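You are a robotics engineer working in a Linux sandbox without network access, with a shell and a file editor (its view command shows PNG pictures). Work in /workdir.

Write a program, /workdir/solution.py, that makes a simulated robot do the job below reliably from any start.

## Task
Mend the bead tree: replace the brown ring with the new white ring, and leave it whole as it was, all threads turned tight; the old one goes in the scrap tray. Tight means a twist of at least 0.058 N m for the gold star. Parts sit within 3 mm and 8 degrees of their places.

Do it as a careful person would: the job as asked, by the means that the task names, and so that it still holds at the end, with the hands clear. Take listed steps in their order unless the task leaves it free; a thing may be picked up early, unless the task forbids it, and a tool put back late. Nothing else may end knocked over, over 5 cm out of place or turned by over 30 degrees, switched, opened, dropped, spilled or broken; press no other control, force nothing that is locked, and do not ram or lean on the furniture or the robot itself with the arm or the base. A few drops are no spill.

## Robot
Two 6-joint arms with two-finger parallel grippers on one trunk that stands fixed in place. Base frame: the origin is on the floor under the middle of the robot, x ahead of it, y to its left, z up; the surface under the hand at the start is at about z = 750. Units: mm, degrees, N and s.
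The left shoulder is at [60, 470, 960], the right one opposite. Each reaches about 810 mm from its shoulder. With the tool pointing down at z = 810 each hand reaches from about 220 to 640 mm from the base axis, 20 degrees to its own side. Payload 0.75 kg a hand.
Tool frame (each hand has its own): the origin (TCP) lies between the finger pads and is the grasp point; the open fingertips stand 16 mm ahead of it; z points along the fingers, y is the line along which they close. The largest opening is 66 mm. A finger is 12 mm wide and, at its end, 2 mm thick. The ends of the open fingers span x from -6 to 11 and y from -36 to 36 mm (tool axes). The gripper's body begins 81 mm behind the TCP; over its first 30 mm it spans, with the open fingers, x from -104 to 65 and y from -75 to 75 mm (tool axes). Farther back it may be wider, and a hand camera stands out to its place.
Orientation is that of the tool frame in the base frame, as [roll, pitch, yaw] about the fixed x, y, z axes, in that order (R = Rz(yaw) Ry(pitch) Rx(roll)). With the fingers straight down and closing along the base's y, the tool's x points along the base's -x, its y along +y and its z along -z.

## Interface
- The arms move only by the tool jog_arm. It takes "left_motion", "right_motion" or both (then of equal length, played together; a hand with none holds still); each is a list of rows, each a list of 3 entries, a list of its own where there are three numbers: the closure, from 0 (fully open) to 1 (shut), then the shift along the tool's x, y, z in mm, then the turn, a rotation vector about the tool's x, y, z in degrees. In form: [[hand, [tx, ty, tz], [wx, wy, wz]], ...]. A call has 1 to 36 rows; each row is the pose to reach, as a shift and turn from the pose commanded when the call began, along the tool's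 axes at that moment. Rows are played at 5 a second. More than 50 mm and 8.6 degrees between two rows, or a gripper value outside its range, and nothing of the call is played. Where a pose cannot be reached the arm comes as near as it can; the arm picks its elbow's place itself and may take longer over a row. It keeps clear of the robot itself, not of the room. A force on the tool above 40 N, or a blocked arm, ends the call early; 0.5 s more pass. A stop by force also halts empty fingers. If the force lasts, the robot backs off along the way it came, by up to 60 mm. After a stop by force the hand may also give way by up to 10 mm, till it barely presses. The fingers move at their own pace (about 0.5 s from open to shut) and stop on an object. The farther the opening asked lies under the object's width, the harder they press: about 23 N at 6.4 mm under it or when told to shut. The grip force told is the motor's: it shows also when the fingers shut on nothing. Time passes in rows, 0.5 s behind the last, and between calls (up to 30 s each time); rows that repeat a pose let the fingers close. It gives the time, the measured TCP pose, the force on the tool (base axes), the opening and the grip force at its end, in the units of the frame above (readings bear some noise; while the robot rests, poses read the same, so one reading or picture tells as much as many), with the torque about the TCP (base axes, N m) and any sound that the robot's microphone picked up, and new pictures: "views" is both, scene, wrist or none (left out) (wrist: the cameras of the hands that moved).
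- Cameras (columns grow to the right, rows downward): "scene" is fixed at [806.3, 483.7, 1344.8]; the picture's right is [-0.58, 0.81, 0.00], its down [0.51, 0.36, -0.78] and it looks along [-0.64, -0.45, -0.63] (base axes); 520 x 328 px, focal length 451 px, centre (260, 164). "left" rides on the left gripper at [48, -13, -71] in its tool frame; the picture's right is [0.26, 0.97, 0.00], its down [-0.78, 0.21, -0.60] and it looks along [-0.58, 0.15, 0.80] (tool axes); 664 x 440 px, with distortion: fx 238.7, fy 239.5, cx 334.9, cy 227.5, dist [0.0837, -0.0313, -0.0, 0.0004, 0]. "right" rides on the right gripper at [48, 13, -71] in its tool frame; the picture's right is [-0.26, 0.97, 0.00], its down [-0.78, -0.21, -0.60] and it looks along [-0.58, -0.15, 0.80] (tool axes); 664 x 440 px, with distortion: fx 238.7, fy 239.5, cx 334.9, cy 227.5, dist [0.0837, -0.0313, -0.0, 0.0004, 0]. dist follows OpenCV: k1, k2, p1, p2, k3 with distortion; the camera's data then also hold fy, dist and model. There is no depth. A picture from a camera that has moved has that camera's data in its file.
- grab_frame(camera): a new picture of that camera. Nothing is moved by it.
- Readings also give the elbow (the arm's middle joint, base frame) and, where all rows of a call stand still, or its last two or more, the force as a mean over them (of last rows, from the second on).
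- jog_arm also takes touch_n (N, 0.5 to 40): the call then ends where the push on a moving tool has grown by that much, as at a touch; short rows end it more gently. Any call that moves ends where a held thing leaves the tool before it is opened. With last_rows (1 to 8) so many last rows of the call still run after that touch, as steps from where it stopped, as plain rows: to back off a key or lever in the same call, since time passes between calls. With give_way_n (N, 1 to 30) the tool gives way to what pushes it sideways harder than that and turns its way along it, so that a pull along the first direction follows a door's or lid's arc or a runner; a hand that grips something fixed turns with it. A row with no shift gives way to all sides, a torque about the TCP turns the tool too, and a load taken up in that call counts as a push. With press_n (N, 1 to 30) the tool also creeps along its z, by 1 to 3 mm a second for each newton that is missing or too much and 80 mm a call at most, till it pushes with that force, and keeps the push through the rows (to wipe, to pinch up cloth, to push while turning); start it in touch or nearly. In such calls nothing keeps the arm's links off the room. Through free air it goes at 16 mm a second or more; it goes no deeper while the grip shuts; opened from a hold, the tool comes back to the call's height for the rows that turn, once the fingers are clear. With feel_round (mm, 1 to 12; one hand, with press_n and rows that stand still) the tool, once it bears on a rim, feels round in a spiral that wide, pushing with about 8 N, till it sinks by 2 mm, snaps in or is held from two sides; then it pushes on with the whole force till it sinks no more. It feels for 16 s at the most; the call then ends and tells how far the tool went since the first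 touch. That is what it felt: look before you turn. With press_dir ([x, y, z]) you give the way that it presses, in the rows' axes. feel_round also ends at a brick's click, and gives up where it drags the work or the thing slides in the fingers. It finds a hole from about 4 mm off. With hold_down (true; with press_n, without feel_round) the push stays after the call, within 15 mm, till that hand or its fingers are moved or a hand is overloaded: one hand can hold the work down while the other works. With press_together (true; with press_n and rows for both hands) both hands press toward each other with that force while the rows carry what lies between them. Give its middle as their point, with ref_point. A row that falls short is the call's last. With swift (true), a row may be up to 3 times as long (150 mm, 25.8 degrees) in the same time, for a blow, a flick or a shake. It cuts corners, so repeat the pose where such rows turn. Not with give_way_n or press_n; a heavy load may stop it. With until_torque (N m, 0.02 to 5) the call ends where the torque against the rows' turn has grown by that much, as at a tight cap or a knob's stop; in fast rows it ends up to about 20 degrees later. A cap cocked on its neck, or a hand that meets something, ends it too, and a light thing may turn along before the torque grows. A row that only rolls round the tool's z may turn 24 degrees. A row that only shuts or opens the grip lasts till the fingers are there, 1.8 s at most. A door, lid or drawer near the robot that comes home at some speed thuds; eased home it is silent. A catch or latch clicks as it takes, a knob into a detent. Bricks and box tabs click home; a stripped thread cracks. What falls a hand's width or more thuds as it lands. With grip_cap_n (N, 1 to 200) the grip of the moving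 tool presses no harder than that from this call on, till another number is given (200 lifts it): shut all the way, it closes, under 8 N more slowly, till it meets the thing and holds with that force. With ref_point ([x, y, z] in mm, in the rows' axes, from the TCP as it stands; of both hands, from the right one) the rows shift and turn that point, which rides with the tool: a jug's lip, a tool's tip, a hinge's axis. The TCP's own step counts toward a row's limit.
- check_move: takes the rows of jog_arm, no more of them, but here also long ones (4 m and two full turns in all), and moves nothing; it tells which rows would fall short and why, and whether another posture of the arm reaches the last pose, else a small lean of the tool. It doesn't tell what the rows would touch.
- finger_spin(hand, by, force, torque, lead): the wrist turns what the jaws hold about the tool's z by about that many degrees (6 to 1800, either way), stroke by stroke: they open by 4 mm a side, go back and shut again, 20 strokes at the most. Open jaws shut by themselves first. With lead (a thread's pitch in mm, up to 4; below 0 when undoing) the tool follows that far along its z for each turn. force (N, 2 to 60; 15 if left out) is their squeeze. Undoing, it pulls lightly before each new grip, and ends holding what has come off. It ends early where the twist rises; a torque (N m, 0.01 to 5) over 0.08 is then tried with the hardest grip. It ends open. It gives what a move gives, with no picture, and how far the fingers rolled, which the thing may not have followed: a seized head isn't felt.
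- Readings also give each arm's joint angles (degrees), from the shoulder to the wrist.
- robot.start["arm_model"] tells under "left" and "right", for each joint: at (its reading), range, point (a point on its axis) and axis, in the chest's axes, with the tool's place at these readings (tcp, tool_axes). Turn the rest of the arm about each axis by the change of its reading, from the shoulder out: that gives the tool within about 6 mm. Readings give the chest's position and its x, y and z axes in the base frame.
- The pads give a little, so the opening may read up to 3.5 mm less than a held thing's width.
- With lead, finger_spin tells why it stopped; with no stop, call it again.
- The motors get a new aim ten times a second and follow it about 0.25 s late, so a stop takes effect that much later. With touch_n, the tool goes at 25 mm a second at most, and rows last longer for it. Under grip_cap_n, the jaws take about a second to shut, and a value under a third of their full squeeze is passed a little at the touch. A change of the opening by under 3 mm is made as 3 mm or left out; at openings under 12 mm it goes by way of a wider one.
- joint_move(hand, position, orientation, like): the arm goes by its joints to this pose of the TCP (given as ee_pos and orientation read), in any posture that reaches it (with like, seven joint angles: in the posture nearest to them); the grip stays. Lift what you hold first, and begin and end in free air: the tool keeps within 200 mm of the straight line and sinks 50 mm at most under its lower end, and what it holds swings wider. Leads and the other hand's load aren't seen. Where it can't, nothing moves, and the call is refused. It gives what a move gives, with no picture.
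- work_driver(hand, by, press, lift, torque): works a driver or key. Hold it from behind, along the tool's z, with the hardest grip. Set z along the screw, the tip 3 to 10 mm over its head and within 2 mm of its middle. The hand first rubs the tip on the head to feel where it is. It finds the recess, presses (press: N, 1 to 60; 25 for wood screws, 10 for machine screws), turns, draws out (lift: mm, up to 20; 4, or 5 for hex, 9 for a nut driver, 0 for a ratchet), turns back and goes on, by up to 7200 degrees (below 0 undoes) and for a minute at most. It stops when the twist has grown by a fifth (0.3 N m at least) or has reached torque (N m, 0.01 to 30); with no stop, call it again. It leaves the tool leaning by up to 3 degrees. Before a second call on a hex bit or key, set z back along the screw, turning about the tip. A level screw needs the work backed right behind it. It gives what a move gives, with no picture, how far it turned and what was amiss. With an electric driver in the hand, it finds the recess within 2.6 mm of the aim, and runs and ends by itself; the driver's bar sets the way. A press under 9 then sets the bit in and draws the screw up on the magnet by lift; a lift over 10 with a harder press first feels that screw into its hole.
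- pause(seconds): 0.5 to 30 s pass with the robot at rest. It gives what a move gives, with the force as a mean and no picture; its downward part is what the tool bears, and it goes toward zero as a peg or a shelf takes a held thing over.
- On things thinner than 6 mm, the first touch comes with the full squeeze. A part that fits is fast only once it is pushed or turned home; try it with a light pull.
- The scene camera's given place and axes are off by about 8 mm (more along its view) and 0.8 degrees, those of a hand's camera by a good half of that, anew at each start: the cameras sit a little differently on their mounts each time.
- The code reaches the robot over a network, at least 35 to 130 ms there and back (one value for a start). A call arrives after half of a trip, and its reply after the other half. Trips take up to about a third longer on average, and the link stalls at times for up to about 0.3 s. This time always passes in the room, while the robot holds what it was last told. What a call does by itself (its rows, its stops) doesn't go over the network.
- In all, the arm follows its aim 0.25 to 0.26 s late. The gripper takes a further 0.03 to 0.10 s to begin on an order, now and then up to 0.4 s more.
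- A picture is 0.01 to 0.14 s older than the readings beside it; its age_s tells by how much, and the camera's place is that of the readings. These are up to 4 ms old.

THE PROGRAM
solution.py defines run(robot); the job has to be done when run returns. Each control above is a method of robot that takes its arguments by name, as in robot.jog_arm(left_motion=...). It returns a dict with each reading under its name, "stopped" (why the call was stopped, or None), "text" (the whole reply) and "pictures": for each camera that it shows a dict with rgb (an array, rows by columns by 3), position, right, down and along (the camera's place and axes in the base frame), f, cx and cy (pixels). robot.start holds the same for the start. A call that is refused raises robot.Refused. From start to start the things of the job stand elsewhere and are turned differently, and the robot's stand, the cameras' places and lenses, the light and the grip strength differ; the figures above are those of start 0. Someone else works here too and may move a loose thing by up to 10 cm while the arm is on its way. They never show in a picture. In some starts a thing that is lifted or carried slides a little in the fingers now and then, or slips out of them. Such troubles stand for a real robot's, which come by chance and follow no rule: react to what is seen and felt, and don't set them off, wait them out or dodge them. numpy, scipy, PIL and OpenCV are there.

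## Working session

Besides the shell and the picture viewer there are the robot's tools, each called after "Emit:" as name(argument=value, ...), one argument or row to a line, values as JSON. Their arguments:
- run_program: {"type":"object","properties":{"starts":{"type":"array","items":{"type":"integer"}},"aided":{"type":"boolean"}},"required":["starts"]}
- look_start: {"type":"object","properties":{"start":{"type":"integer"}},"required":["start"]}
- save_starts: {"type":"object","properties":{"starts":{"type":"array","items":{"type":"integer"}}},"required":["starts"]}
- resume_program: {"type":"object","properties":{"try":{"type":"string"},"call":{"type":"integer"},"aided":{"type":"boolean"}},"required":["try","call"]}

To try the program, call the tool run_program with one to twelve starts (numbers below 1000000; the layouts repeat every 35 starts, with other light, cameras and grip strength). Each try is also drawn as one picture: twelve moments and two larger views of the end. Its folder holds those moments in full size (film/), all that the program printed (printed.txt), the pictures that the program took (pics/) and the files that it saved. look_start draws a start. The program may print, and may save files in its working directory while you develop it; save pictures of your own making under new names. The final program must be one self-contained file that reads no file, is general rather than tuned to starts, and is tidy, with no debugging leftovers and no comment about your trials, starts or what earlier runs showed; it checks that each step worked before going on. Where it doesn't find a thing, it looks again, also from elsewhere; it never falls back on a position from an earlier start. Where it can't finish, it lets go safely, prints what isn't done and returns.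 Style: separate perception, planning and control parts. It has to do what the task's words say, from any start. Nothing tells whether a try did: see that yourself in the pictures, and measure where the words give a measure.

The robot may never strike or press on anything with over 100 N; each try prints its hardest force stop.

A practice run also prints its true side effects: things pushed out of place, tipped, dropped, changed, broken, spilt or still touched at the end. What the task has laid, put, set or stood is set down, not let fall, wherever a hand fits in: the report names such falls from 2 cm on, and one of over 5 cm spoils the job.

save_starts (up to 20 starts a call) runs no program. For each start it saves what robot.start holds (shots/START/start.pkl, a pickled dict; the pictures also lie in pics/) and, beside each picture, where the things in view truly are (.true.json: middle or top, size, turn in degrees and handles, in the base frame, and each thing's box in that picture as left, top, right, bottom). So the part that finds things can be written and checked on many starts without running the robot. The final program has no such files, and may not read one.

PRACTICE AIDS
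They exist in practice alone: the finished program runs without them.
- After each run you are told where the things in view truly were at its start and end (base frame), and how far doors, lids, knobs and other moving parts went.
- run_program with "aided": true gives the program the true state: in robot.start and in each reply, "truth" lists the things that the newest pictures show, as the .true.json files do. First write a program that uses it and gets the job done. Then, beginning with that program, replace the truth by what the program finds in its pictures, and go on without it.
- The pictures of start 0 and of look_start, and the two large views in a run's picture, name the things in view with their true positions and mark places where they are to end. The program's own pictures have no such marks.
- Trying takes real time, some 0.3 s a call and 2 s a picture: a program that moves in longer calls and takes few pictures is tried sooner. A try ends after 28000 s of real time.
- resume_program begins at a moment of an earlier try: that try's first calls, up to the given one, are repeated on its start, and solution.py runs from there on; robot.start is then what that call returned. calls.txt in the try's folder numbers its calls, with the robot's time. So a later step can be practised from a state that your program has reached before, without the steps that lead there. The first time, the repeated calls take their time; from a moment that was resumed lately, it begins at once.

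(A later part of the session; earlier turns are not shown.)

```bash
cd /workdir && cat src/a_head.py src/b_models.py
```

```text
"""Mend the bead tree: swap its brown ring for the new white one.

Units are mm and degrees.  A pose is a 4x4 matrix.  The file has four parts:
models of the things, perception, control of a hand, and the plan of the job.
"""
from copy import copy
from dataclasses import dataclass, field, replace
from functools import partial

import cv2
import numpy as np
from scipy.optimize import least_squares
from scipy.spatial import ConvexHull
from scipy.spatial.transform import Rotation

# ---------------------------------------------------------------------------
# Geometry
# ---------------------------------------------------------------------------

UP = np.array([0.0, 0.0, 1.0])


def pose(rot=None, at=(0, 0, 0)):
    out = np.eye(4)
    out[:3, 3] = at
    if rot is not None:
        out[:3, :3] = rot
    return out


def shift(x=0.0, y=0.0, z=0.0):
    return pose(at=(x, y, z))


def turn(vector):
    """Rotation matrix of a rotation vector in degrees."""
    return Rotation.from_rotvec(np.array(vector, float), degrees=True).as_matrix()


def turn_of(rot):
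    """Rotation vector in degrees of a rotation matrix."""
    return Rotation.from_matrix(rot[:3, :3]).as_rotvec(degrees=True)


def spin(degrees):
    return pose(turn([0, 0, degrees]))


def turned_about(point, vector):
    return pose(at=point) @ pose(turn(vector)) @ pose(at=-point)


def heading_of(frame):
    """How far a level pose is turned about the vertical."""
    return float(np.degrees(np.arctan2(-frame[0, 1], frame[1, 1])))


def inverse(frame):
    return pose(frame[:3, :3].T, -frame[:3, :3].T @ frame[:3, 3])


def apply(frame, points):
    return np.asarray(points, float) @ frame[:3, :3].T + frame[:3, 3]


def unit(vectors):
    vectors = np.asarray(vectors, float)
    return vectors / np.maximum(np.linalg.norm(vectors, axis=-1, keepdims=True), 1e-9)


def angle_between(a, b):
    return float(np.degrees(np.arccos(np.clip(unit(a) @ unit(b), -1, 1))))


def aligning(a, b):
    """The least rotation that takes direction a to direction b."""
    return turn(unit(np.cross(a, b)) * angle_between(a, b))


def circle(radius, count, z=0.0):
    a = np.arange(count) * 2 * np.pi / count
    return np.c_[radius * np.cos(a), radius * np.sin(a), np.full(count, z)]


def wrap(degrees, period=360.0):
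    return (degrees + period / 2) % period - period / 2


# ---------------------------------------------------------------------------
# Models of the things
# ---------------------------------------------------------------------------

GREY, GREEN, RED, BLUE, GOLD, BROWN, DULL = range(7)
COLOURS = np.array([[100, 100, 100], [25, 100, 55], [150, 35, 45], [45, 75, 160],
                    [170, 140, 50], [95, 78, 58], [60, 50, 30]], np.float32)
VIVID = [GREEN, RED, BLUE, GOLD]
TINTS = COLOURS - COLOURS.mean(axis=1, keepdims=True)


class Hull:
    """A convex solid of one colour, given by its corners."""

    def __init__(self, corners, colour):
        hull = ConvexHull(corners)
        self.colour = colour
        self.middle = np.mean(corners, axis=0)
        self.radius = np.linalg.norm(corners - self.middle, axis=1).max()
        _, first, face = np.unique(hull.equations.round(4) + 0.0, axis=0,
                                   return_index=True, return_inverse=True)
        self.planes = hull.equations[first]
        face = face.ravel()
        ends, sides = [], []
        for i, (triangle, neighbours) in enumerate(zip(hull.simplices, hull.neighbors)):
            for k, j in enumerate(neighbours):
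                if i < j and face[i] != face[j]:
                    ends.append(corners[np.delete(triangle, k)])
                    sides.append((face[i], face[j]))
        self.edges, self.edge_faces = np.array(ends), np.array(sides)


def cylinder(radius, low, high, colour, sides=32):
    radius /= np.cos(np.pi / sides) ** (2 / 3)
    return Hull(np.vstack([circle(radius, sides, low), circle(radius, sides, high)]), colour)


@dataclass(eq=False)
class Shape:
    """A rigid thing made of equal balls and convex solids."""
    name: str
    hulls: list
    balls: np.ndarray = field(default_factory=lambda: np.zeros((0, 3)))
    ball_radius: float = 0.0
    ball_colour: int = GREY
    width: float = 0.0          # what the jaws close on
    period: float = 360.0       # it looks the same after this turn about its axis
    bottom: float = 0.0         # height of its underside

    @property
    def slim(self):
        return self.width < 10

    @property
    def span(self):
        """Its greatest size."""
        return self.width if len(self.balls) else 33.0

    @property
    def underside(self):
        return self.bottom * UP


RING_HEIGHT = 9.0
BEAD_RADIUS = 4.2


def bead_ring(name, beads, bead_circle, colour):
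    """A ring about its middle: beads round a gold disc whose wall looks dark."""
    top, disc = RING_HEIGHT / 2, bead_circle - 3.33
    hulls = [cylinder(disc, top - 0.1, top, GOLD), cylinder(disc - 0.1, -top, top - 0.1, DULL, 16)]
    return Shape(name, hulls, circle(bead_circle, beads), BEAD_RADIUS, colour,
                 2 * bead_circle + 7, 360 / beads, -top)


BASE_RING = bead_ring("large green ring", 17, 24.93, GREEN)
BROWN_RING = bead_ring("brown ring", 14, 20.93, BROWN)
WHITE_RING = bead_ring("white ring", 14, 20.93, GREY)
RED_RING = bead_ring("red ring", 11, 16.93, RED)
BLUE_RING = bead_ring("blue ring", 8, 12.9, BLUE)
TOP_RING = bead_ring("small green ring", 5, 9.16, GREEN)


def covered(ring):
    """A ring as it looks under another part, with its disc in the dark."""
    return replace(ring, hulls=ring.hulls[1:2])


def gold_star(frame, width=6.0, **more):
    """The star with the middle of its foot in a frame: a domed hub, and a plate in the x-z plane."""
    def point(radius, degrees):
        return [radius * np.sin(np.radians(degrees)), 18.7 + radius * np.cos(np.radians(degrees))]

    dome = [circle(6.5 * np.cos(a), 24, 8.3 + 5.8 * np.sin(a)) for a in np.radians([0, 20, 40, 60])]
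    solids = [np.vstack([circle(6.5, 24)] + dome)]
    for a in range(0, 360, 72):
        kite = [point(-1.0, a), point(8.2, a - 36), point(14.7, a), point(8.2, a + 36)]
        solids.append([[x, y, z] for x, z in kite for y in (-2.7, 2.7)])
    return Shape("gold star", [Hull(apply(frame, solid), GOLD) for solid in solids], width=width, **more)


SIDE_POINTS = 23.2      # height of the star's two side points over its foot
STAR = gold_star(np.eye(4), period=180.0)
# On its face, with its top along x; it is then gripped like a ring, by the side points on the y axis.
FALLEN_STAR = gold_star(pose(turn([0, 98.7, 0])) @ spin(90) @ shift(z=-SIDE_POINTS), 28.0, bottom=-4.2)
TIPPED_STARS = [gold_star(pose(turn([0, a, 0]), 11.9 * UP) @ shift(z=-18.7)) for a in (72, 144)]  # on two points
STAR_POSTURES = [STAR, FALLEN_STAR, *TIPPED_STARS]

# Heights on the tree, from the middle of its lowest ring.
TABLE_LEVEL = -38.5
PLINTH_LEVEL = -19.5
STAR_SEAT = 40.5
ROD_TOP = 47.5
STAR_FREE = 44.9        # where the star's foot rests when its thread has run out
PITCH = 0.7

ROD = Shape("rod", [cylinder(1.7, 4.5, ROD_TOP - 7, GOLD, 12),
                    Hull(np.vstack([circle(1.9, 12, ROD_TOP - 7), circle(1.9, 12, ROD_TOP - 1),
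                                    circle(1.2, 12, ROD_TOP)]), GOLD)])

PLINTH_SIZE = np.array([130.0, 46.0])
PLINTH_TOP = np.array([[[x, y, PLINTH_LEVEL] for x in np.linspace(-0.5, 0.5, 32) * PLINTH_SIZE[0]]
                       for y in np.linspace(-0.5, 0.5, 6) * PLINTH_SIZE[1]])
PLINTH_BULK = Shape("plinth with a margin", [
    Hull(np.array([[x * (PLINTH_SIZE[0] / 2 + 6), y * (PLINTH_SIZE[1] / 2 + 6), z]
                   for x in (-1, 1) for y in (-1, 1) for z in (TABLE_LEVEL, PLINTH_LEVEL)]), GREY)])
TREE_CONE = Shape("tree with a margin", [Hull(np.vstack([circle(36, 16, -4), circle(20, 16, STAR_SEAT + 36)]), GREY)])

TRAY_SIZE, TRAY_FLOOR, TRAY_RIM = np.array([110.0, 90.0]), 4.0, 20.0


def scrap_tray():
    """The tray's outside, about the middle of its floor."""
    corners = circle(8.0, 24) @ turn([0, 0, 7.5])
    rim = corners + np.sign(corners) * [*(TRAY_SIZE / 2 - 8), 0]
    return Shape("scrap tray", [Hull(np.vstack([rim + TRAY_RIM * UP, 0.92 * rim]) - TRAY_FLOOR * UP, RED)])


TRAY = scrap_tray()

# The end of the finger on the +y side, in the tool frame, with the jaws shut.
TIP_Z = 17.0
TIP_X = 4.0
FINGER_END = np.array([[5.05, 0, 0.07], [-5.0, 0, -0.07], [4.9, 1.84, 0.07], [-5.0, 1.84, -0.07],
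                       [8.8, 1.88, -19.9], [-11.95, 1.88, -20.15], [8.8, 10.5, -19.9],
                       [-11.95, 10.5, -20.15]]) + [TIP_X, 0, TIP_Z]


def finger_corners(side, lengths):
    """The corners of a finger's cross-sections at these distances from its tip."""
    tip, root = FINGER_END[:4], FINGER_END[4:]
    return np.vstack([tip + (root - tip) * length / 20 for length in lengths]) * [1, side, 1]


def finger(side, length):
    return Shape("finger", [Hull(finger_corners(side, (0, length)), GREY)])


FINGERS = {side: finger(side, 45.0) for side in (1, -1)}
GRIPPER_BODY = np.array([[x, y, -81] for x in (-104, -60, -20, 20, 65) for y in (-75, -35, 0, 35, 75)]
                        + [[x, y, -55] for x in (30, 50, 65) for y in (-35, 0, 35)])
TRUNK_FRONT = 152.0     # the robot keeps its grippers ahead of this x
```

```bash
cd /workdir && cat src/c_percep.py
```

```text
# ---------------------------------------------------------------------------
# Perception
# ---------------------------------------------------------------------------

def sample(image, pixels):
    pixels = np.asarray(pixels, np.float32)
    return cv2.remap(image, pixels[..., 0], pixels[..., 1], cv2.INTER_LINEAR,
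                     borderMode=cv2.BORDER_REPLICATE)


def colour_maps(rgb):
    """How much each pixel is green, red, blue and gold (0 to 1), along a last axis."""
    hue, saturation, value = cv2.split(cv2.cvtColor(rgb / 255, cv2.COLOR_RGB2HSV))
    vivid = np.clip((saturation - 0.15) / 0.15, 0, 1) * np.clip((saturation * value - 0.04) / 0.06, 0, 1)
    return np.stack([vivid * np.clip((width - abs(wrap(hue - middle))) / 8, 0, 1)
                     for middle, width in ((143, 42), (354, 24), (224, 30), (47, 17))], axis=-1)


class View:
    """A picture with the table balanced to one grey, its lens, and its camera's pose."""

    TABLE_GREY = 150.0

    def __init__(self, picture, camera=None, fingers=()):
        self.focal = np.array([picture["f"], picture.get("fy", picture["f"])])
        self.centre = np.array([picture["cx"], picture["cy"]])
        self.distortion = np.array(picture.get("dist", np.zeros(5)), float)
        if camera is None:
            axes = np.array([picture["right"], picture["down"], picture["along"]]).T
            camera = pose(Rotation.from_matrix(axes).as_matrix(), picture["position"])
        self.camera = camera
        self.fingers = list(fingers)
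        rgb = picture["rgb"].astype(np.float32)
        coarse = rgb[::4, ::4].reshape(-1, 3)
        light = coarse.min(axis=1)
        table = np.median(coarse[light > 0.75 * np.percentile(light, 90)], axis=0)
        self.rgb = rgb * (self.TABLE_GREY / table)
        self.grey = self.rgb.mean(axis=2)
        self.tint = cv2.GaussianBlur(self.rgb - self.grey[..., None], (0, 0), 0.6)
        self.colours = colour_maps(cv2.GaussianBlur(self.rgb, (0, 0), 0.6))
        self.size = np.array(self.grey.shape[::-1])

    @property
    def eye(self):
        return self.camera[:3, 3]

    def project(self, points):
        local = apply(inverse(self.camera), points)
        flat = local[..., :2] / np.maximum(local[..., 2:], 1e-3)
        r2 = np.minimum((flat ** 2).sum(axis=-1, keepdims=True), 2.6)
        k1, k2, p1, p2, k3 = self.distortion
        skew = 2 * flat * (flat @ [p2, p1])[..., None] + r2 * [p2, p1]
        return (flat * (1 + r2 * (k1 + r2 * (k2 + r2 * k3))) + skew) * self.focal + self.centre

    def rays(self, pixels):
        flat = cv2.undistortPoints(((pixels - self.centre) / self.focal).reshape(-1, 1, 2),
                                   np.eye(3), self.distortion).reshape(-1, 2)
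        return unit(np.c_[flat, np.ones(len(flat))]) @ self.camera[:3, :3].T

    def inside(self, pixels, margin=0):
        return ((pixels >= margin) & (pixels <= self.size - 1 - margin)).all(axis=-1)

    def on_level(self, pixels, height):
        """Where the rays of these pixels meet a level plane."""
        rays = self.rays(np.asarray(pixels, float))
        return self.eye + rays * ((height - self.eye[2]) / np.minimum(rays[:, 2:], -1e-3))

    def pixels_per_mm(self, point):
        return self.focal[0] / apply(inverse(self.camera), point)[2]


def cast(bodies, eye, rays):
    """Depth, colour and number of the first solid that each ray meets among (shape, pose)s."""
    depth = np.full(len(rays), np.inf)
    colour = np.full(len(rays), GREY)
    solid = np.full(len(rays), -1)

    def record(which, distance, number, hue):
        nearer = distance < depth[which]
        which = which[nearer]
        depth[which], colour[which] = distance[nearer], hue
        solid[which] = np.broadcast_to(number, nearer.shape)[nearer]

    for index, (shape, frame) in enumerate(bodies):
        origin, along = apply(inverse(frame), eye), rays @ frame[:3, :3]
        if len(shape.balls):
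            to_balls = shape.balls - origin
            reach = along @ to_balls.T
            chord = shape.ball_radius ** 2 - (to_balls ** 2).sum(axis=1) + reach ** 2
            hits = np.where(chord > 0, reach - np.sqrt(np.maximum(chord, 0)), np.inf)
            record(np.arange(len(rays)), hits.min(axis=1), 100 * index + hits.argmin(axis=1),
                   shape.ball_colour)
        for k, hull in enumerate(shape.hulls):
            to_hull = hull.middle - origin
            which = np.flatnonzero(to_hull @ to_hull - (along @ to_hull) ** 2 < hull.radius ** 2)
            slope = along[which] @ hull.planes[:, :3].T
            crossing = -(hull.planes[:, :3] @ origin + hull.planes[:, 3]) / (slope + 1e-12)
            enter = np.where(slope < 0, crossing, -np.inf).max(axis=1)
            leave = np.where(slope >= 0, crossing, np.inf).min(axis=1)
            record(which, np.where((enter < leave) & (enter > 0), enter, np.inf),
                   100 * index + 50 + k, hull.colour)
    return depth, colour, solid


def outline(shape, frame, eye, spacing=1.2):
    """Points on the outlines of a shape's solids, their outward directions and solid numbers."""
    origin = apply(inverse(frame), eye)
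    points, outward, solid = [], [], []
    if len(shape.balls):
        sight = unit(shape.balls - origin)
        across = unit(np.cross(sight, [0.6, 0.8, 0.01]))
        ring = circle(1.0, int(2 * np.pi * shape.ball_radius / spacing))
        out = ring[:, :1, None] * across + ring[:, 1:2, None] * np.cross(sight, across)
        points.append((shape.balls + out * shape.ball_radius).reshape(-1, 3))
        outward.append(out.reshape(-1, 3))
        solid.append(np.tile(np.arange(len(shape.balls)), len(ring)))
    for k, hull in enumerate(shape.hulls):
        facing = hull.planes[:, :3] @ origin + hull.planes[:, 3] > 0
        edges = hull.edges[facing[hull.edge_faces[:, 0]] != facing[hull.edge_faces[:, 1]]]
        span = edges[:, 1] - edges[:, 0]
        counts = (np.linalg.norm(span, axis=1) / spacing + 0.7).astype(int)
        if not counts.sum():
            continue
        which = np.repeat(np.arange(len(edges)), counts)
        part = np.concatenate([(np.arange(n) + 0.5) / n for n in counts if n])
        on_edge = edges[which, 0] + span[which] * part[:, None]
        out = unit(np.cross(span[which], on_edge - origin))
        points.append(on_edge)
        outward.append(out * np.sign(((on_edge - hull.middle) * out).sum(axis=1))[:, None])
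        solid.append(np.full(len(on_edge), 50 + k))
    return apply(frame, np.vstack(points)), np.vstack(outward) @ frame[:3, :3].T, np.concatenate(solid)


def image_normals(view, points, outward):
    """Pixels of outline points and the outline's unit normals there."""
    pixels = view.project(points)
    tangent = view.project(points + 0.05 * np.cross(outward, unit(points - view.eye))) - pixels
    normals = unit(tangent[:, ::-1] * [1, -1])
    sense = ((view.project(points + 0.05 * outward) - pixels) * normals).sum(axis=1)
    return pixels, normals * np.sign(sense)[:, None]


def falling_edges(profiles, steps):
    """Place and strength of the steepest fall in each row, sampled at half pixels."""
    fall = profiles[:, :-4] - profiles[:, 4:]
    steps = steps[2:-2]
    peak = np.clip((fall * (1 - 0.4 * (steps / steps[-1]) ** 2)).argmax(axis=1), 1, len(steps) - 2)
    before, at, after = (fall[np.arange(len(fall)), peak + k] for k in (-1, 0, 1))
    nudge = np.clip(0.5 * (before - after) / np.minimum(before - 2 * at + after, -1e-6), -1, 1)
    return steps[peak] + 0.5 * nudge, at


@dataclass
class Edges:
    """Visible outline points of some bodies and how far off each is seen in the picture."""
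    points: np.ndarray
    normals: np.ndarray
    body: np.ndarray
    offset: np.ndarray
    found: np.ndarray

    def match(self, body=None, within=0.8):
        """Share of the expected outline that the picture confirms."""
        chosen = np.ones(len(self.body), bool) if body is None else self.body == body
        return float((self.found & (abs(self.offset) < within))[chosen].sum() / max(chosen.sum(), 12))


def seek_edges(view, bodies, others, reach):
    """Look for the colour edges of bodies within reach pixels; others only hide or back them."""
    parts = [outline(shape, frame, view.eye) for shape, frame in bodies]
    points, outward = (np.vstack([part[k] for part in parts]) for k in (0, 1))
    solid = np.concatenate([100 * i + part[2] for i, part in enumerate(parts)])
    pixels, normals = image_normals(view, points, outward)
    scene = list(bodies) + list(others) + view.fingers
    _, front, first = cast(scene, view.eye, view.rays(pixels - 1.2 * normals))
    depth, back, _ = cast(scene, view.eye, view.rays(pixels + 1.2 * normals))
    contrast = TINTS[front] - TINTS[back]
    keep = ((first == solid) & (depth > np.linalg.norm(points - view.eye, axis=1) - 1.5)
            & (np.linalg.norm(contrast, axis=1) > 40) & view.inside(pixels, 4))
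    points, pixels, normals, contrast = points[keep], pixels[keep], normals[keep], contrast[keep]
    if not keep.any():
        return Edges(points, normals, solid[keep], np.zeros(0), np.zeros(0, bool))
    steps = np.arange(-reach - 1, reach + 1.01, 0.5)
    tints = sample(view.tint, pixels[:, None] + steps[:, None] * normals[:, None])
    profiles = (tints * contrast[:, None]).sum(axis=2) / (contrast ** 2).sum(axis=1)[:, None]
    offset, strength = falling_edges(profiles, steps)
    return Edges(points, normals, solid[keep] // 100, offset, strength > 0.12)


@dataclass
class Fit:
    """Pose of a group of parts, the parts as (shape, pose in the group), and the evidence."""
    frame: np.ndarray
    parts: list
    edges: Edges

    @property
    def at(self):
        return self.frame[:3, 3]

    @property
    def axis(self):
        return self.frame[:3, 2]

    @property
    def bodies(self):
        return [(shape, self.frame @ place) for shape, place in self.parts]

    @property
    def match(self):
        return self.edges.match()


def refine(view, frame, parts, others=(), spread=(8, 8, 8, 4, 4, 30), play=0.0, reaches=(4, 3, 2, 1.5, 1.5)):
    """Fit a group's pose, and each part's place in it, to the colour edges in a view.

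    spread is how far the pose may plausibly be from the given one, in the group's own axes;
    play is the same for each part's x, y, z and spin.
    """
    start, parts, count = frame, list(parts), len(parts)
    slack = np.r_[spread, np.broadcast_to(play, (count, 4)).ravel()]
    stiffness = 1 / np.maximum(slack, 1e-3) ** 2
    own = np.zeros(4 * count)
    for reach in reaches:
        edges = seek_edges(view, [(shape, frame @ place) for shape, place in parts], others, reach)
        points, normals, body, offset = (a[edges.found] for a in (
            edges.points, edges.normals, edges.body, edges.offset))
        if len(points) < 8:
            break
        axes, pixels = frame[:3, :3].T, view.project(points)
        pull = np.stack([((view.project(points + 0.01 * a) - pixels) * normals).sum(axis=1)
                         for a in axes], axis=1) / 0.01
        twist = np.radians(np.cross(apply(inverse(frame), points), pull))
        each = (body[:, None] == np.arange(count))[..., None] * np.c_[pull, twist[:, 2]][:, None]
        jacobian = np.c_[pull, twist, each.reshape(len(points), -1)]
        moved = inverse(start) @ frame
        drift, step = np.r_[moved[:3, 3], turn_of(moved), own], np.zeros(len(slack))
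        for scale in (reach, reach / 2, reach / 3, reach / 4, reach / 4):
            weight = 4 / (1 + ((jacobian @ step - offset) / scale) ** 2)
            step = np.linalg.solve(jacobian.T @ (jacobian * weight[:, None]) + np.diag(stiffness),
                                   jacobian.T @ (weight * offset) - stiffness * drift)
        frame = frame @ pose(turn(step[3:6]), step[:3])
        parts = [(shape, shift(x, y, z) @ place @ spin(a))
                 for (shape, place), (x, y, z, a) in zip(parts, step[6:].reshape(-1, 4))]
        own += step[6:]
    return Fit(frame, parts, seek_edges(view, [(s, frame @ p) for s, p in parts], others, 1.5))


def slide(view, frame, parts, others=(), reach=15.0, depths=(0,)):
    """Shift a group by up to reach mm across the view to where its colours match best.

    Returns the pose and the share of its colours that is seen there.
    """
    best, sight = (-np.inf, frame, 0.0), unit(frame[:3, 3] - view.eye)
    for depth in depths:
        trial = shift(*(depth * sight)) @ frame
        bodies = [(shape, trial @ place) for shape, place in parts]
        rim = view.project(np.vstack([outline(s, f, view.eye, 3.0)[0] for s, f in bodies]))
        low, high = np.floor(rim.min(axis=0)) - 5, np.ceil(rim.max(axis=0)) + 5
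        if (high - low).max() > 400 or not view.inside(rim).any():
            continue
        grid = np.stack(np.meshgrid(np.arange(low[0], high[0]), np.arange(low[1], high[1])), axis=-1)
        _, colour, solid = cast(bodies + list(others) + view.fingers, view.eye, view.rays(grid))
        own = (solid >= 0) & (solid < 100 * len(bodies))
        template = np.where(colour[:, None] == VIVID, 1.0, -0.5)
        template[solid < 0, VIVID.index(RED)] = 0
        template *= np.where(own, ~np.isin(colour, (BROWN, DULL)), solid < 0)[:, None]
        template = template.reshape(*grid.shape[:2], 4).astype(np.float32)
        margin = int(reach * view.pixels_per_mm(trial[:3, 3])) + 1
        window = np.stack(np.meshgrid(np.arange(low[0] - margin, high[0] + margin),
                                      np.arange(low[1] - margin, high[1] + margin)), axis=-1)
        seen = sample(view.colours, window) * view.inside(window)[..., None].astype(np.float32)
        scores, area = cv2.matchTemplate(seen, template, cv2.TM_CCORR), (template > 0).sum()
        row, column = np.unravel_index(scores.argmax(), scores.shape)
        if scores.max() - 0.4 * area > best[0]:
            middle = trial[:3, 3] + trial[:3, 2] * np.mean([place[2, 3] for _, place in parts])
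            ray = view.rays(view.project(middle) + [column - margin, row - margin])[0]
            step = view.eye + ray * np.linalg.norm(middle - view.eye) - middle
            best = (scores.max() - 0.4 * area, shift(*step) @ trial, scores.max() / max(area, 30))
    return best[1:]


def best_spins(view, frame, parts, others=()):
    """Spin each part of a group about its axis to where its outline matches best."""
    def spun(share):
        return [(shape, place @ spin(share * shape.period)) for shape, place in parts]

    shares = np.arange(8) / 8
    scores = []
    for share in shares:
        edges = seek_edges(view, [(s, frame @ p) for s, p in spun(share)], others, 3)
        scores.append([edges.match(k, 1.0) + edges.match(k, 2.0) for k in range(len(parts))])
    return [spun(shares[best])[k] for k, best in enumerate(np.argmax(scores, axis=0))]


def nominal_mount(side):
    """The hand camera's pose in the tool frame, by design."""
    s = 1 if side == "left" else -1
    axes = np.array([[0.2555 * s, 0.9668, 0], [-0.7763, 0.2052 * s, -0.5962], [-0.5764, 0.1523 * s, 0.8029]])
< truncated lines 300-334 >
... in zip(views, pictures):
            view.camera = mount(x)
            points, outward = tips(view, opening)
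            pixels, normals = image_normals(view, points, outward)
            steps = np.arange(-reach - 1, reach + 1.01, 0.5)
            offset, strength = falling_edges(
                -sample(view.grey, pixels[:, None] + steps[:, None] * normals[:, None]), steps)
            clear = strength > 12
            seen.append((points[clear], (pixels + offset[:, None] * normals)[clear], normals[clear]))
            expected += len(points)

        def misfit(x):
            for view in views:
                view.camera = mount(x)
            return np.concatenate([((view.project(points) - pixels) * normals).sum(axis=1)
                                   for view, (points, pixels, normals) in zip(views, seen)] + [x[3:]])

        result = least_squares(misfit, x, loss="soft_l1", f_scale=0.3)
        x = result.x
    return mount(x), float((abs(result.fun) < 0.7).sum() / expected)


class Overhead:
    """A view redrawn as seen from straight above, true to scale for things at one height."""

    CELL = 2.0
    GRID = np.stack(np.meshgrid(np.arange(100.0, 800.0, CELL), np.arange(-500.0, 600.0, CELL),
                                indexing="ij"), axis=-1)

    def __init__(self, view, height):
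        self.eye, self.points = view.eye, np.dstack([self.GRID, np.full(self.GRID.shape[:2], height)])
        self.pixels = view.project(self.points)
        local = apply(inverse(view.camera), self.points)
        self.seen = view.inside(self.pixels, 2) & (1.55 * local[..., 2] > np.hypot(local[..., 0], local[..., 1]))
        self.grey = self.redraw(view.grey / view.TABLE_GREY)
        self.colours = dict(zip(VIVID, cv2.split(self.redraw(view.colours))))

    def redraw(self, image):
        drawn = sample(image, self.pixels)
        drawn[~self.seen] = 0
        return drawn

    def behind(self, bodies):
        """The cells whose line of sight meets one of these bodies."""
        return (cast(bodies, self.eye, unit(self.points - self.eye).reshape(-1, 3))[2] >= 0).reshape(self.seen.shape)

    def mean(self, layer, outer, inner=-1.0):
        """Mean of a layer over the ring between these radii round each cell."""
        steps = np.arange(-(outer // self.CELL), outer // self.CELL + 1) * self.CELL
        radius = np.hypot(*np.meshgrid(steps, steps))
        kernel = ((radius <= outer) & (radius > inner)).astype(np.float32)
        return cv2.filter2D(layer.astype(np.float32), -1, kernel / kernel.sum(), borderType=cv2.BORDER_CONSTANT)

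    def peaks(self, scores, least, count=4):
        """The best (score, place)s of a layer, 30 mm apart at least."""
        scores, found = scores.copy(), []
        while len(found) < count and scores.max() >= least:
            place = self.GRID.reshape(-1, 2)[scores.argmax()]
            found.append((float(scores.max()), place))
            scores[np.linalg.norm(self.GRID - place, axis=2) < 30] = -1
        return found


def spot_rings(view, ring, table):
    """(score, place)s where this ring seems to lie on the table."""
    above = Overhead(view, table + RING_HEIGHT)
    disc, gold = ring.hulls[0].radius, above.colours[GOLD]
    if ring.ball_colour in VIVID:
        beads = 2 * above.mean(above.colours[ring.ball_colour], disc + 7, disc + 1)
    else:
        plain = above.seen * (1 - sum(above.colours[colour] for colour in (GREEN, RED, BLUE)))
        light = above.mean(above.grey, disc + 7, disc + 2) / np.maximum(
            above.mean(np.minimum(above.grey, 1), disc + 20, disc + 12), 0.3)
        beads = above.mean(plain, disc + 7, disc + 1) * (0.5 + 4 * (light - 0.7) * (1 if ring is WHITE_RING else -1))
    spill = above.mean(gold, disc + 14, disc + (9 if ring is BROWN_RING else 4))
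    scores = (above.mean(gold, disc - 1) - 3 * spill) * np.clip(beads, 0, 1)
    return above.peaks(cv2.GaussianBlur(scores, (0, 0), 0.7), 0.45)


def spot_trees(view, parts, table):
    """(score, pose)s where a tree of these parts seems to stand, the best first."""
    above, found = Overhead(view, table - TABLE_LEVEL), []
    green = above.mean(above.colours[GREEN], 30) - above.mean(above.colours[GREEN], 60, 45)
    for _, place in above.peaks(green, 0.04, 6):
        frame, score = slide(view, shift(*place, table - TABLE_LEVEL), parts, reach=35)
        at = view.on_level(view.project(frame[:3, 3]), table - TABLE_LEVEL)[0]
        found.append((score, shift(*at)))
    return sorted((f for f in found if f[0] > 0.3), key=lambda f: -f[0])


def spot_stars(view, table):
    """(score, place)s of small gold things without beads round them."""
    above = Overhead(view, table + 15)
    gold, beads = above.colours[GOLD], sum(above.colours[colour] for colour in (GREEN, RED, BLUE))
    scores = 1.5 * above.mean(gold, 9) - 3 * above.mean(gold, 30, 15) - 3 * above.mean(beads, 18)
    return above.peaks(scores, 0.3)


def spot_gold(view, height, ignored):
    """The middles of solid patches of gold, apart from some bodies; every part shows one, however it lies."""
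    above = Overhead(view, height)
    gold = above.colours[GOLD] * (above.mean(above.behind(ignored), 4) < 0.01)
    _, _, stats, middles = cv2.connectedComponentsWithStats((above.mean(gold, 5) > 0.45).astype(np.uint8))
    return [above.GRID[0, 0] + above.CELL * middle[::-1]
            for middle, area in zip(middles[1:], stats[1:, cv2.CC_STAT_AREA] * above.CELL ** 2) if 40 < area < 1600]


def spot_tray(view, table):
    """The pose of the red tray's floor (x along its length), or None; it may be partly hidden."""
    above, best = Overhead(view, table + TRAY_RIM - 4), (0.3, None)
    red = above.colours[RED]
    plain = ((above.grey > 0.5) & (sum(above.colours.values()) < 0.1)).astype(np.float32)
    cells = np.stack(np.meshgrid(*[np.arange(-42, 43) * above.CELL] * 2, indexing="ij"), axis=-1)
    for heading in range(0, 180, 6):
        outside = (abs(cells @ turn([0, 0, heading])[:2, :2]) - TRAY_SIZE / 2).max(axis=-1)
        within = np.clip(0.5 - outside / above.CELL, 0, 1).astype(np.float32)
        border = (1 - within) * (outside < 14)
        scores = (cv2.filter2D(red - 0.7 * plain, -1, within, borderType=cv2.BORDER_CONSTANT)
                  + cv2.filter2D(0.1 * plain - red, -1, border, borderType=cv2.BORDER_CONSTANT)) / within.sum()
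        if scores.max() > best[0]:
            place = above.GRID.reshape(-1, 2)[scores.argmax()]
            best = (scores.max(), shift(*place, table + TRAY_FLOOR) @ spin(heading))
    return best[1]


def fit_tray(view, frame, others):
    return refine(view, frame, [(TRAY, np.eye(4))], others, (20, 20, 6, 3, 3, 10), reaches=(24, 16, 10, 6, 4, 2, 1.5))


def lies_in(tray, at):
    """Whether a place is over the tray's floor."""
    return bool((abs(apply(inverse(tray), at)[:2]) < TRAY_SIZE / 2 - 15).all())


def plain_table(view, table, ignored=()):
    """The cells of the overhead grid that a view shows as plain table, or behind ignored bodies."""
    above = Overhead(view, table)
    shade = cv2.GaussianBlur(np.log(view.grey + 10), (0, 0), 1.0)
    slope = np.hypot(cv2.Sobel(shade, -1, 1, 0), cv2.Sobel(shade, -1, 0, 1)) / 8
    tint = np.linalg.norm(view.tint, axis=2) / (view.grey + 10)
    plain = (above.grey > 0.5) & (above.redraw(slope) < 0.045) & (above.redraw(tint) < 0.16)
    return plain | above.behind(ignored)


class Clearance:
    """How far each place on the table lies from anything that isn't plain table."""

    def __init__(self, plain):
        marks = cv2.morphologyEx((~plain).astype(np.uint8), cv2.MORPH_CLOSE, np.ones((3, 3)))
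        _, labels, stats, _ = cv2.connectedComponentsWithStats(marks)
        free = (marks == 0) | (stats[labels, cv2.CC_STAT_AREA] <= 20)
        _, labels, stats, _ = cv2.connectedComponentsWithStats(free.astype(np.uint8), connectivity=4)
        largest = np.argmax(np.r_[-1, stats[1:, cv2.CC_STAT_AREA]])
        self.map = cv2.distanceTransform((free & (labels == largest)).astype(np.uint8), cv2.DIST_L2, 5) * Overhead.CELL

    def at(self, points):
        cells = np.round((np.asarray(points)[..., :2] - Overhead.GRID[0, 0]) / Overhead.CELL).astype(int)
        cells = np.clip(cells, 0, np.array(self.map.shape) - 1)
        return self.map[cells[..., 0], cells[..., 1]]


def fit_loose(view, shape, at, reach=12.0):
    """Fit a part that rests level near a point, at whatever turn.

    A slim one tells little of its distance, so its height is taken as given.
    """
    parts, fits = [(shape, np.eye(4))], []
    for heading in np.arange(0, shape.period, 72 if len(shape.balls) else 24):
        frame, _ = slide(view, shift(*at) @ spin(heading), parts, reach=reach,
                         depths=(0,) if shape.slim else (-8, 0, 8))
        if shape.slim:
            frame[:3, 3] = view.on_level(view.project(frame[:3, 3]), at[2])[0]
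        elif shape.ball_colour in VIVID:
            frame = frame @ best_spins(view, frame, parts)[0][1]
        fits.append(refine(view, frame, parts, spread=(5, 5, 0.02 if shape.slim else 5, 2, 2, 20)))
    return max(fits, key=lambda fit: fit.match)


def fit_held(view, shape, frame, others=()):
    """Fit a part in the fingers: near where it was if it matches there, else wherever it has slid.

    The star, seen edge on, shows its depth and tilt only against a plain ground.
    """
    parts, spread = [(shape, np.eye(4))], (1.5, 1.5, 1.5, 2, 2, 5)
    if shape is STAR:
        backed = (cast(others, view.eye, unit(outline(shape, frame, view.eye)[0] - view.eye))[2] >= 0).any()
        spread = (0.1, 0.1, 0.02, 0.1, 0.3, 0.1) if backed else (2, 1, 1.5, 0.1, 3, 0.1)
    fit = refine(view, frame, parts, others, spread, reaches=(4, 3, 2, 1.5))
    if fit.match > 0.6:
        return fit
    frame, _ = slide(view, frame, parts, others, 10.0, (-4, 0, 4))
    slid = refine(view, frame, parts, others, (4, 4, 4, 10, 10, 15))
    return slid if slid.match > fit.match + 0.1 else fit


class Tree:
    """What is on the rod, from the bottom up, and where the whole stands."""

    def __init__(self):
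        self.frame, self.parts = np.eye(4), []
        for ring in (BASE_RING, BROWN_RING, RED_RING, BLUE_RING, TOP_RING):
            self.add(ring)
        self.parts.append((STAR, shift(z=STAR_SEAT)))

    def add(self, shape, heading=0.0):
        """Record a part that has been set on the rod; the star then stands on the end of its thread."""
        height = STAR_FREE if shape is STAR else RING_HEIGHT * len(self.parts)
        self.parts = self.parts + [(shape, shift(z=height) @ spin(heading))]

    @property
    def at(self):
        return self.frame[:3, 3]

    @property
    def top(self):
        return self.parts[-1][0]

    @property
    def top_frame(self):
        return self.frame @ self.parts[-1][1]

    @property
    def star_height(self):
        return self.parts[-1][1][2, 3]

    @property
    def thread_left(self):
        """Degrees by which the star has still to be undone to be surely free."""
        return 360 * (STAR_FREE - self.star_height) / PITCH

    @property
    def model(self):
        """The parts as they look, with the rod where it shows."""
        shown = [(covered(shape), place) for shape, place in self.parts[:-1]] + self.parts[-1:]
        return shown if self.top is STAR else shown + [(ROD, np.eye(4))]

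    @property
    def bodies(self):
        return [(shape, self.frame @ place) for shape, place in self.model]

    def on_rod(self, height):
        return apply(self.frame, [0, 0, height])

    def survey(self, view, others, reach, tilt):
        """Fit the tree and the places of its parts to a view in which other bodies hide little of it."""
        frame, _ = slide(view, self.frame, self.model, others, reach, (-reach / 2, 0, reach / 2))
        parts = [(shape, shift(z=place[2, 3]) @ pose(place[:3, :3])) for shape, place in self.model]
        play = [(0.3, 0.3, 1.5, 10) if shape is STAR else (0, 0, 0, 0) if shape is ROD else (0.5, 0.5, 0, 10)
                for shape, _ in parts]
        spread = (8, 8, 8, tilt, tilt, 0)
        frame = refine(view, frame, best_spins(view, frame, parts, others), others, spread, (0, 0, 0, 10)).frame
        return refine(view, frame, best_spins(view, frame, parts, others), others, spread, play)

    def lacks_top(self, view):
        """Whether a view shows the tree without the part that is recorded on top."""
        shorter = copy(self)
        shorter.parts = self.parts[:-1]
        without, with_it = (tree.survey(view, [], 14.0, 1.5).edges.match(len(tree.parts) - 1)
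                            for tree in (shorter, self))
        return without > max(with_it, 0.35)

    def track(self, view, others=(), reach=0.0, lifted=0.0):
        """Fit the upright tree as one piece; it may have slid by reach or have been lifted."""
        frames = [self.frame] + [shift(z=lifted) @ self.frame] * bool(lifted)
        frames += [slide(view, frame, self.model, others, reach)[0] for frame in frames if reach]
        play = [(0, 0, 0, 8 if shape is STAR else 0.1) for shape, _ in self.model]
        fits = [refine(view, frame, self.model, others, (4, 4, 1.5, 0, 0, 5), play, (3, 2, 1.5, 1.5))
                for frame in frames]
        if max(fit.match for fit in fits) < 0.55:
            fits += [refine(view, frame, best_spins(view, frame, self.model, others), others,
                            (4, 4, 1.5, 0, 0, 0), (0, 0, 0, 10)) for frame in frames]
        return max(fits, key=lambda fit: fit.match)

    def plinth_in(self, view):
        """The tree's pose as a distant view shows it, with x along the plinth's straight long edges."""
        frame, _ = slide(view, self.frame, self.model)
        level = shift(*view.on_level(view.project(frame[:3, 3]), self.at[2])[0])
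        hiding = [(TREE_CONE, level)] + view.fingers
        shade = np.log(view.grey + 10)

        def sharpness(degrees):
            total = 0.0
            for edge in PLINTH_TOP[[0, -1]]:
                points = apply(level @ spin(degrees), edge[:, None] + np.arange(-6, 7)[:, None] * [0, 1, 0])
                clear = cast(hiding, view.eye, unit(points[:, 6] - view.eye))[2] < 0
                steps = np.clip(np.diff(sample(shade, view.project(points)), axis=1), -0.1, 0.1)
                total += abs(steps[clear].sum(axis=0)).max()
            return total

        return level @ spin(max(np.arange(-90, 90, 1.5), key=sharpness))

    def turn_star(self, degrees):
        """Take note that the star was turned clockwise, down its thread."""
        height = np.clip(self.star_height - PITCH * degrees / 360, STAR_SEAT, STAR_FREE)
        self.parts[-1] = STAR, shift(z=height) @ spin(heading_of(self.parts[-1][1]) - degrees)

    def accept(self, fit):
        self.frame = fit.frame
        self.parts = [(shape, shift(z=old[2, 3] - new[2, 3]) @ new)
                      for (shape, old), (_, new) in zip(self.parts, fit.parts)]
```

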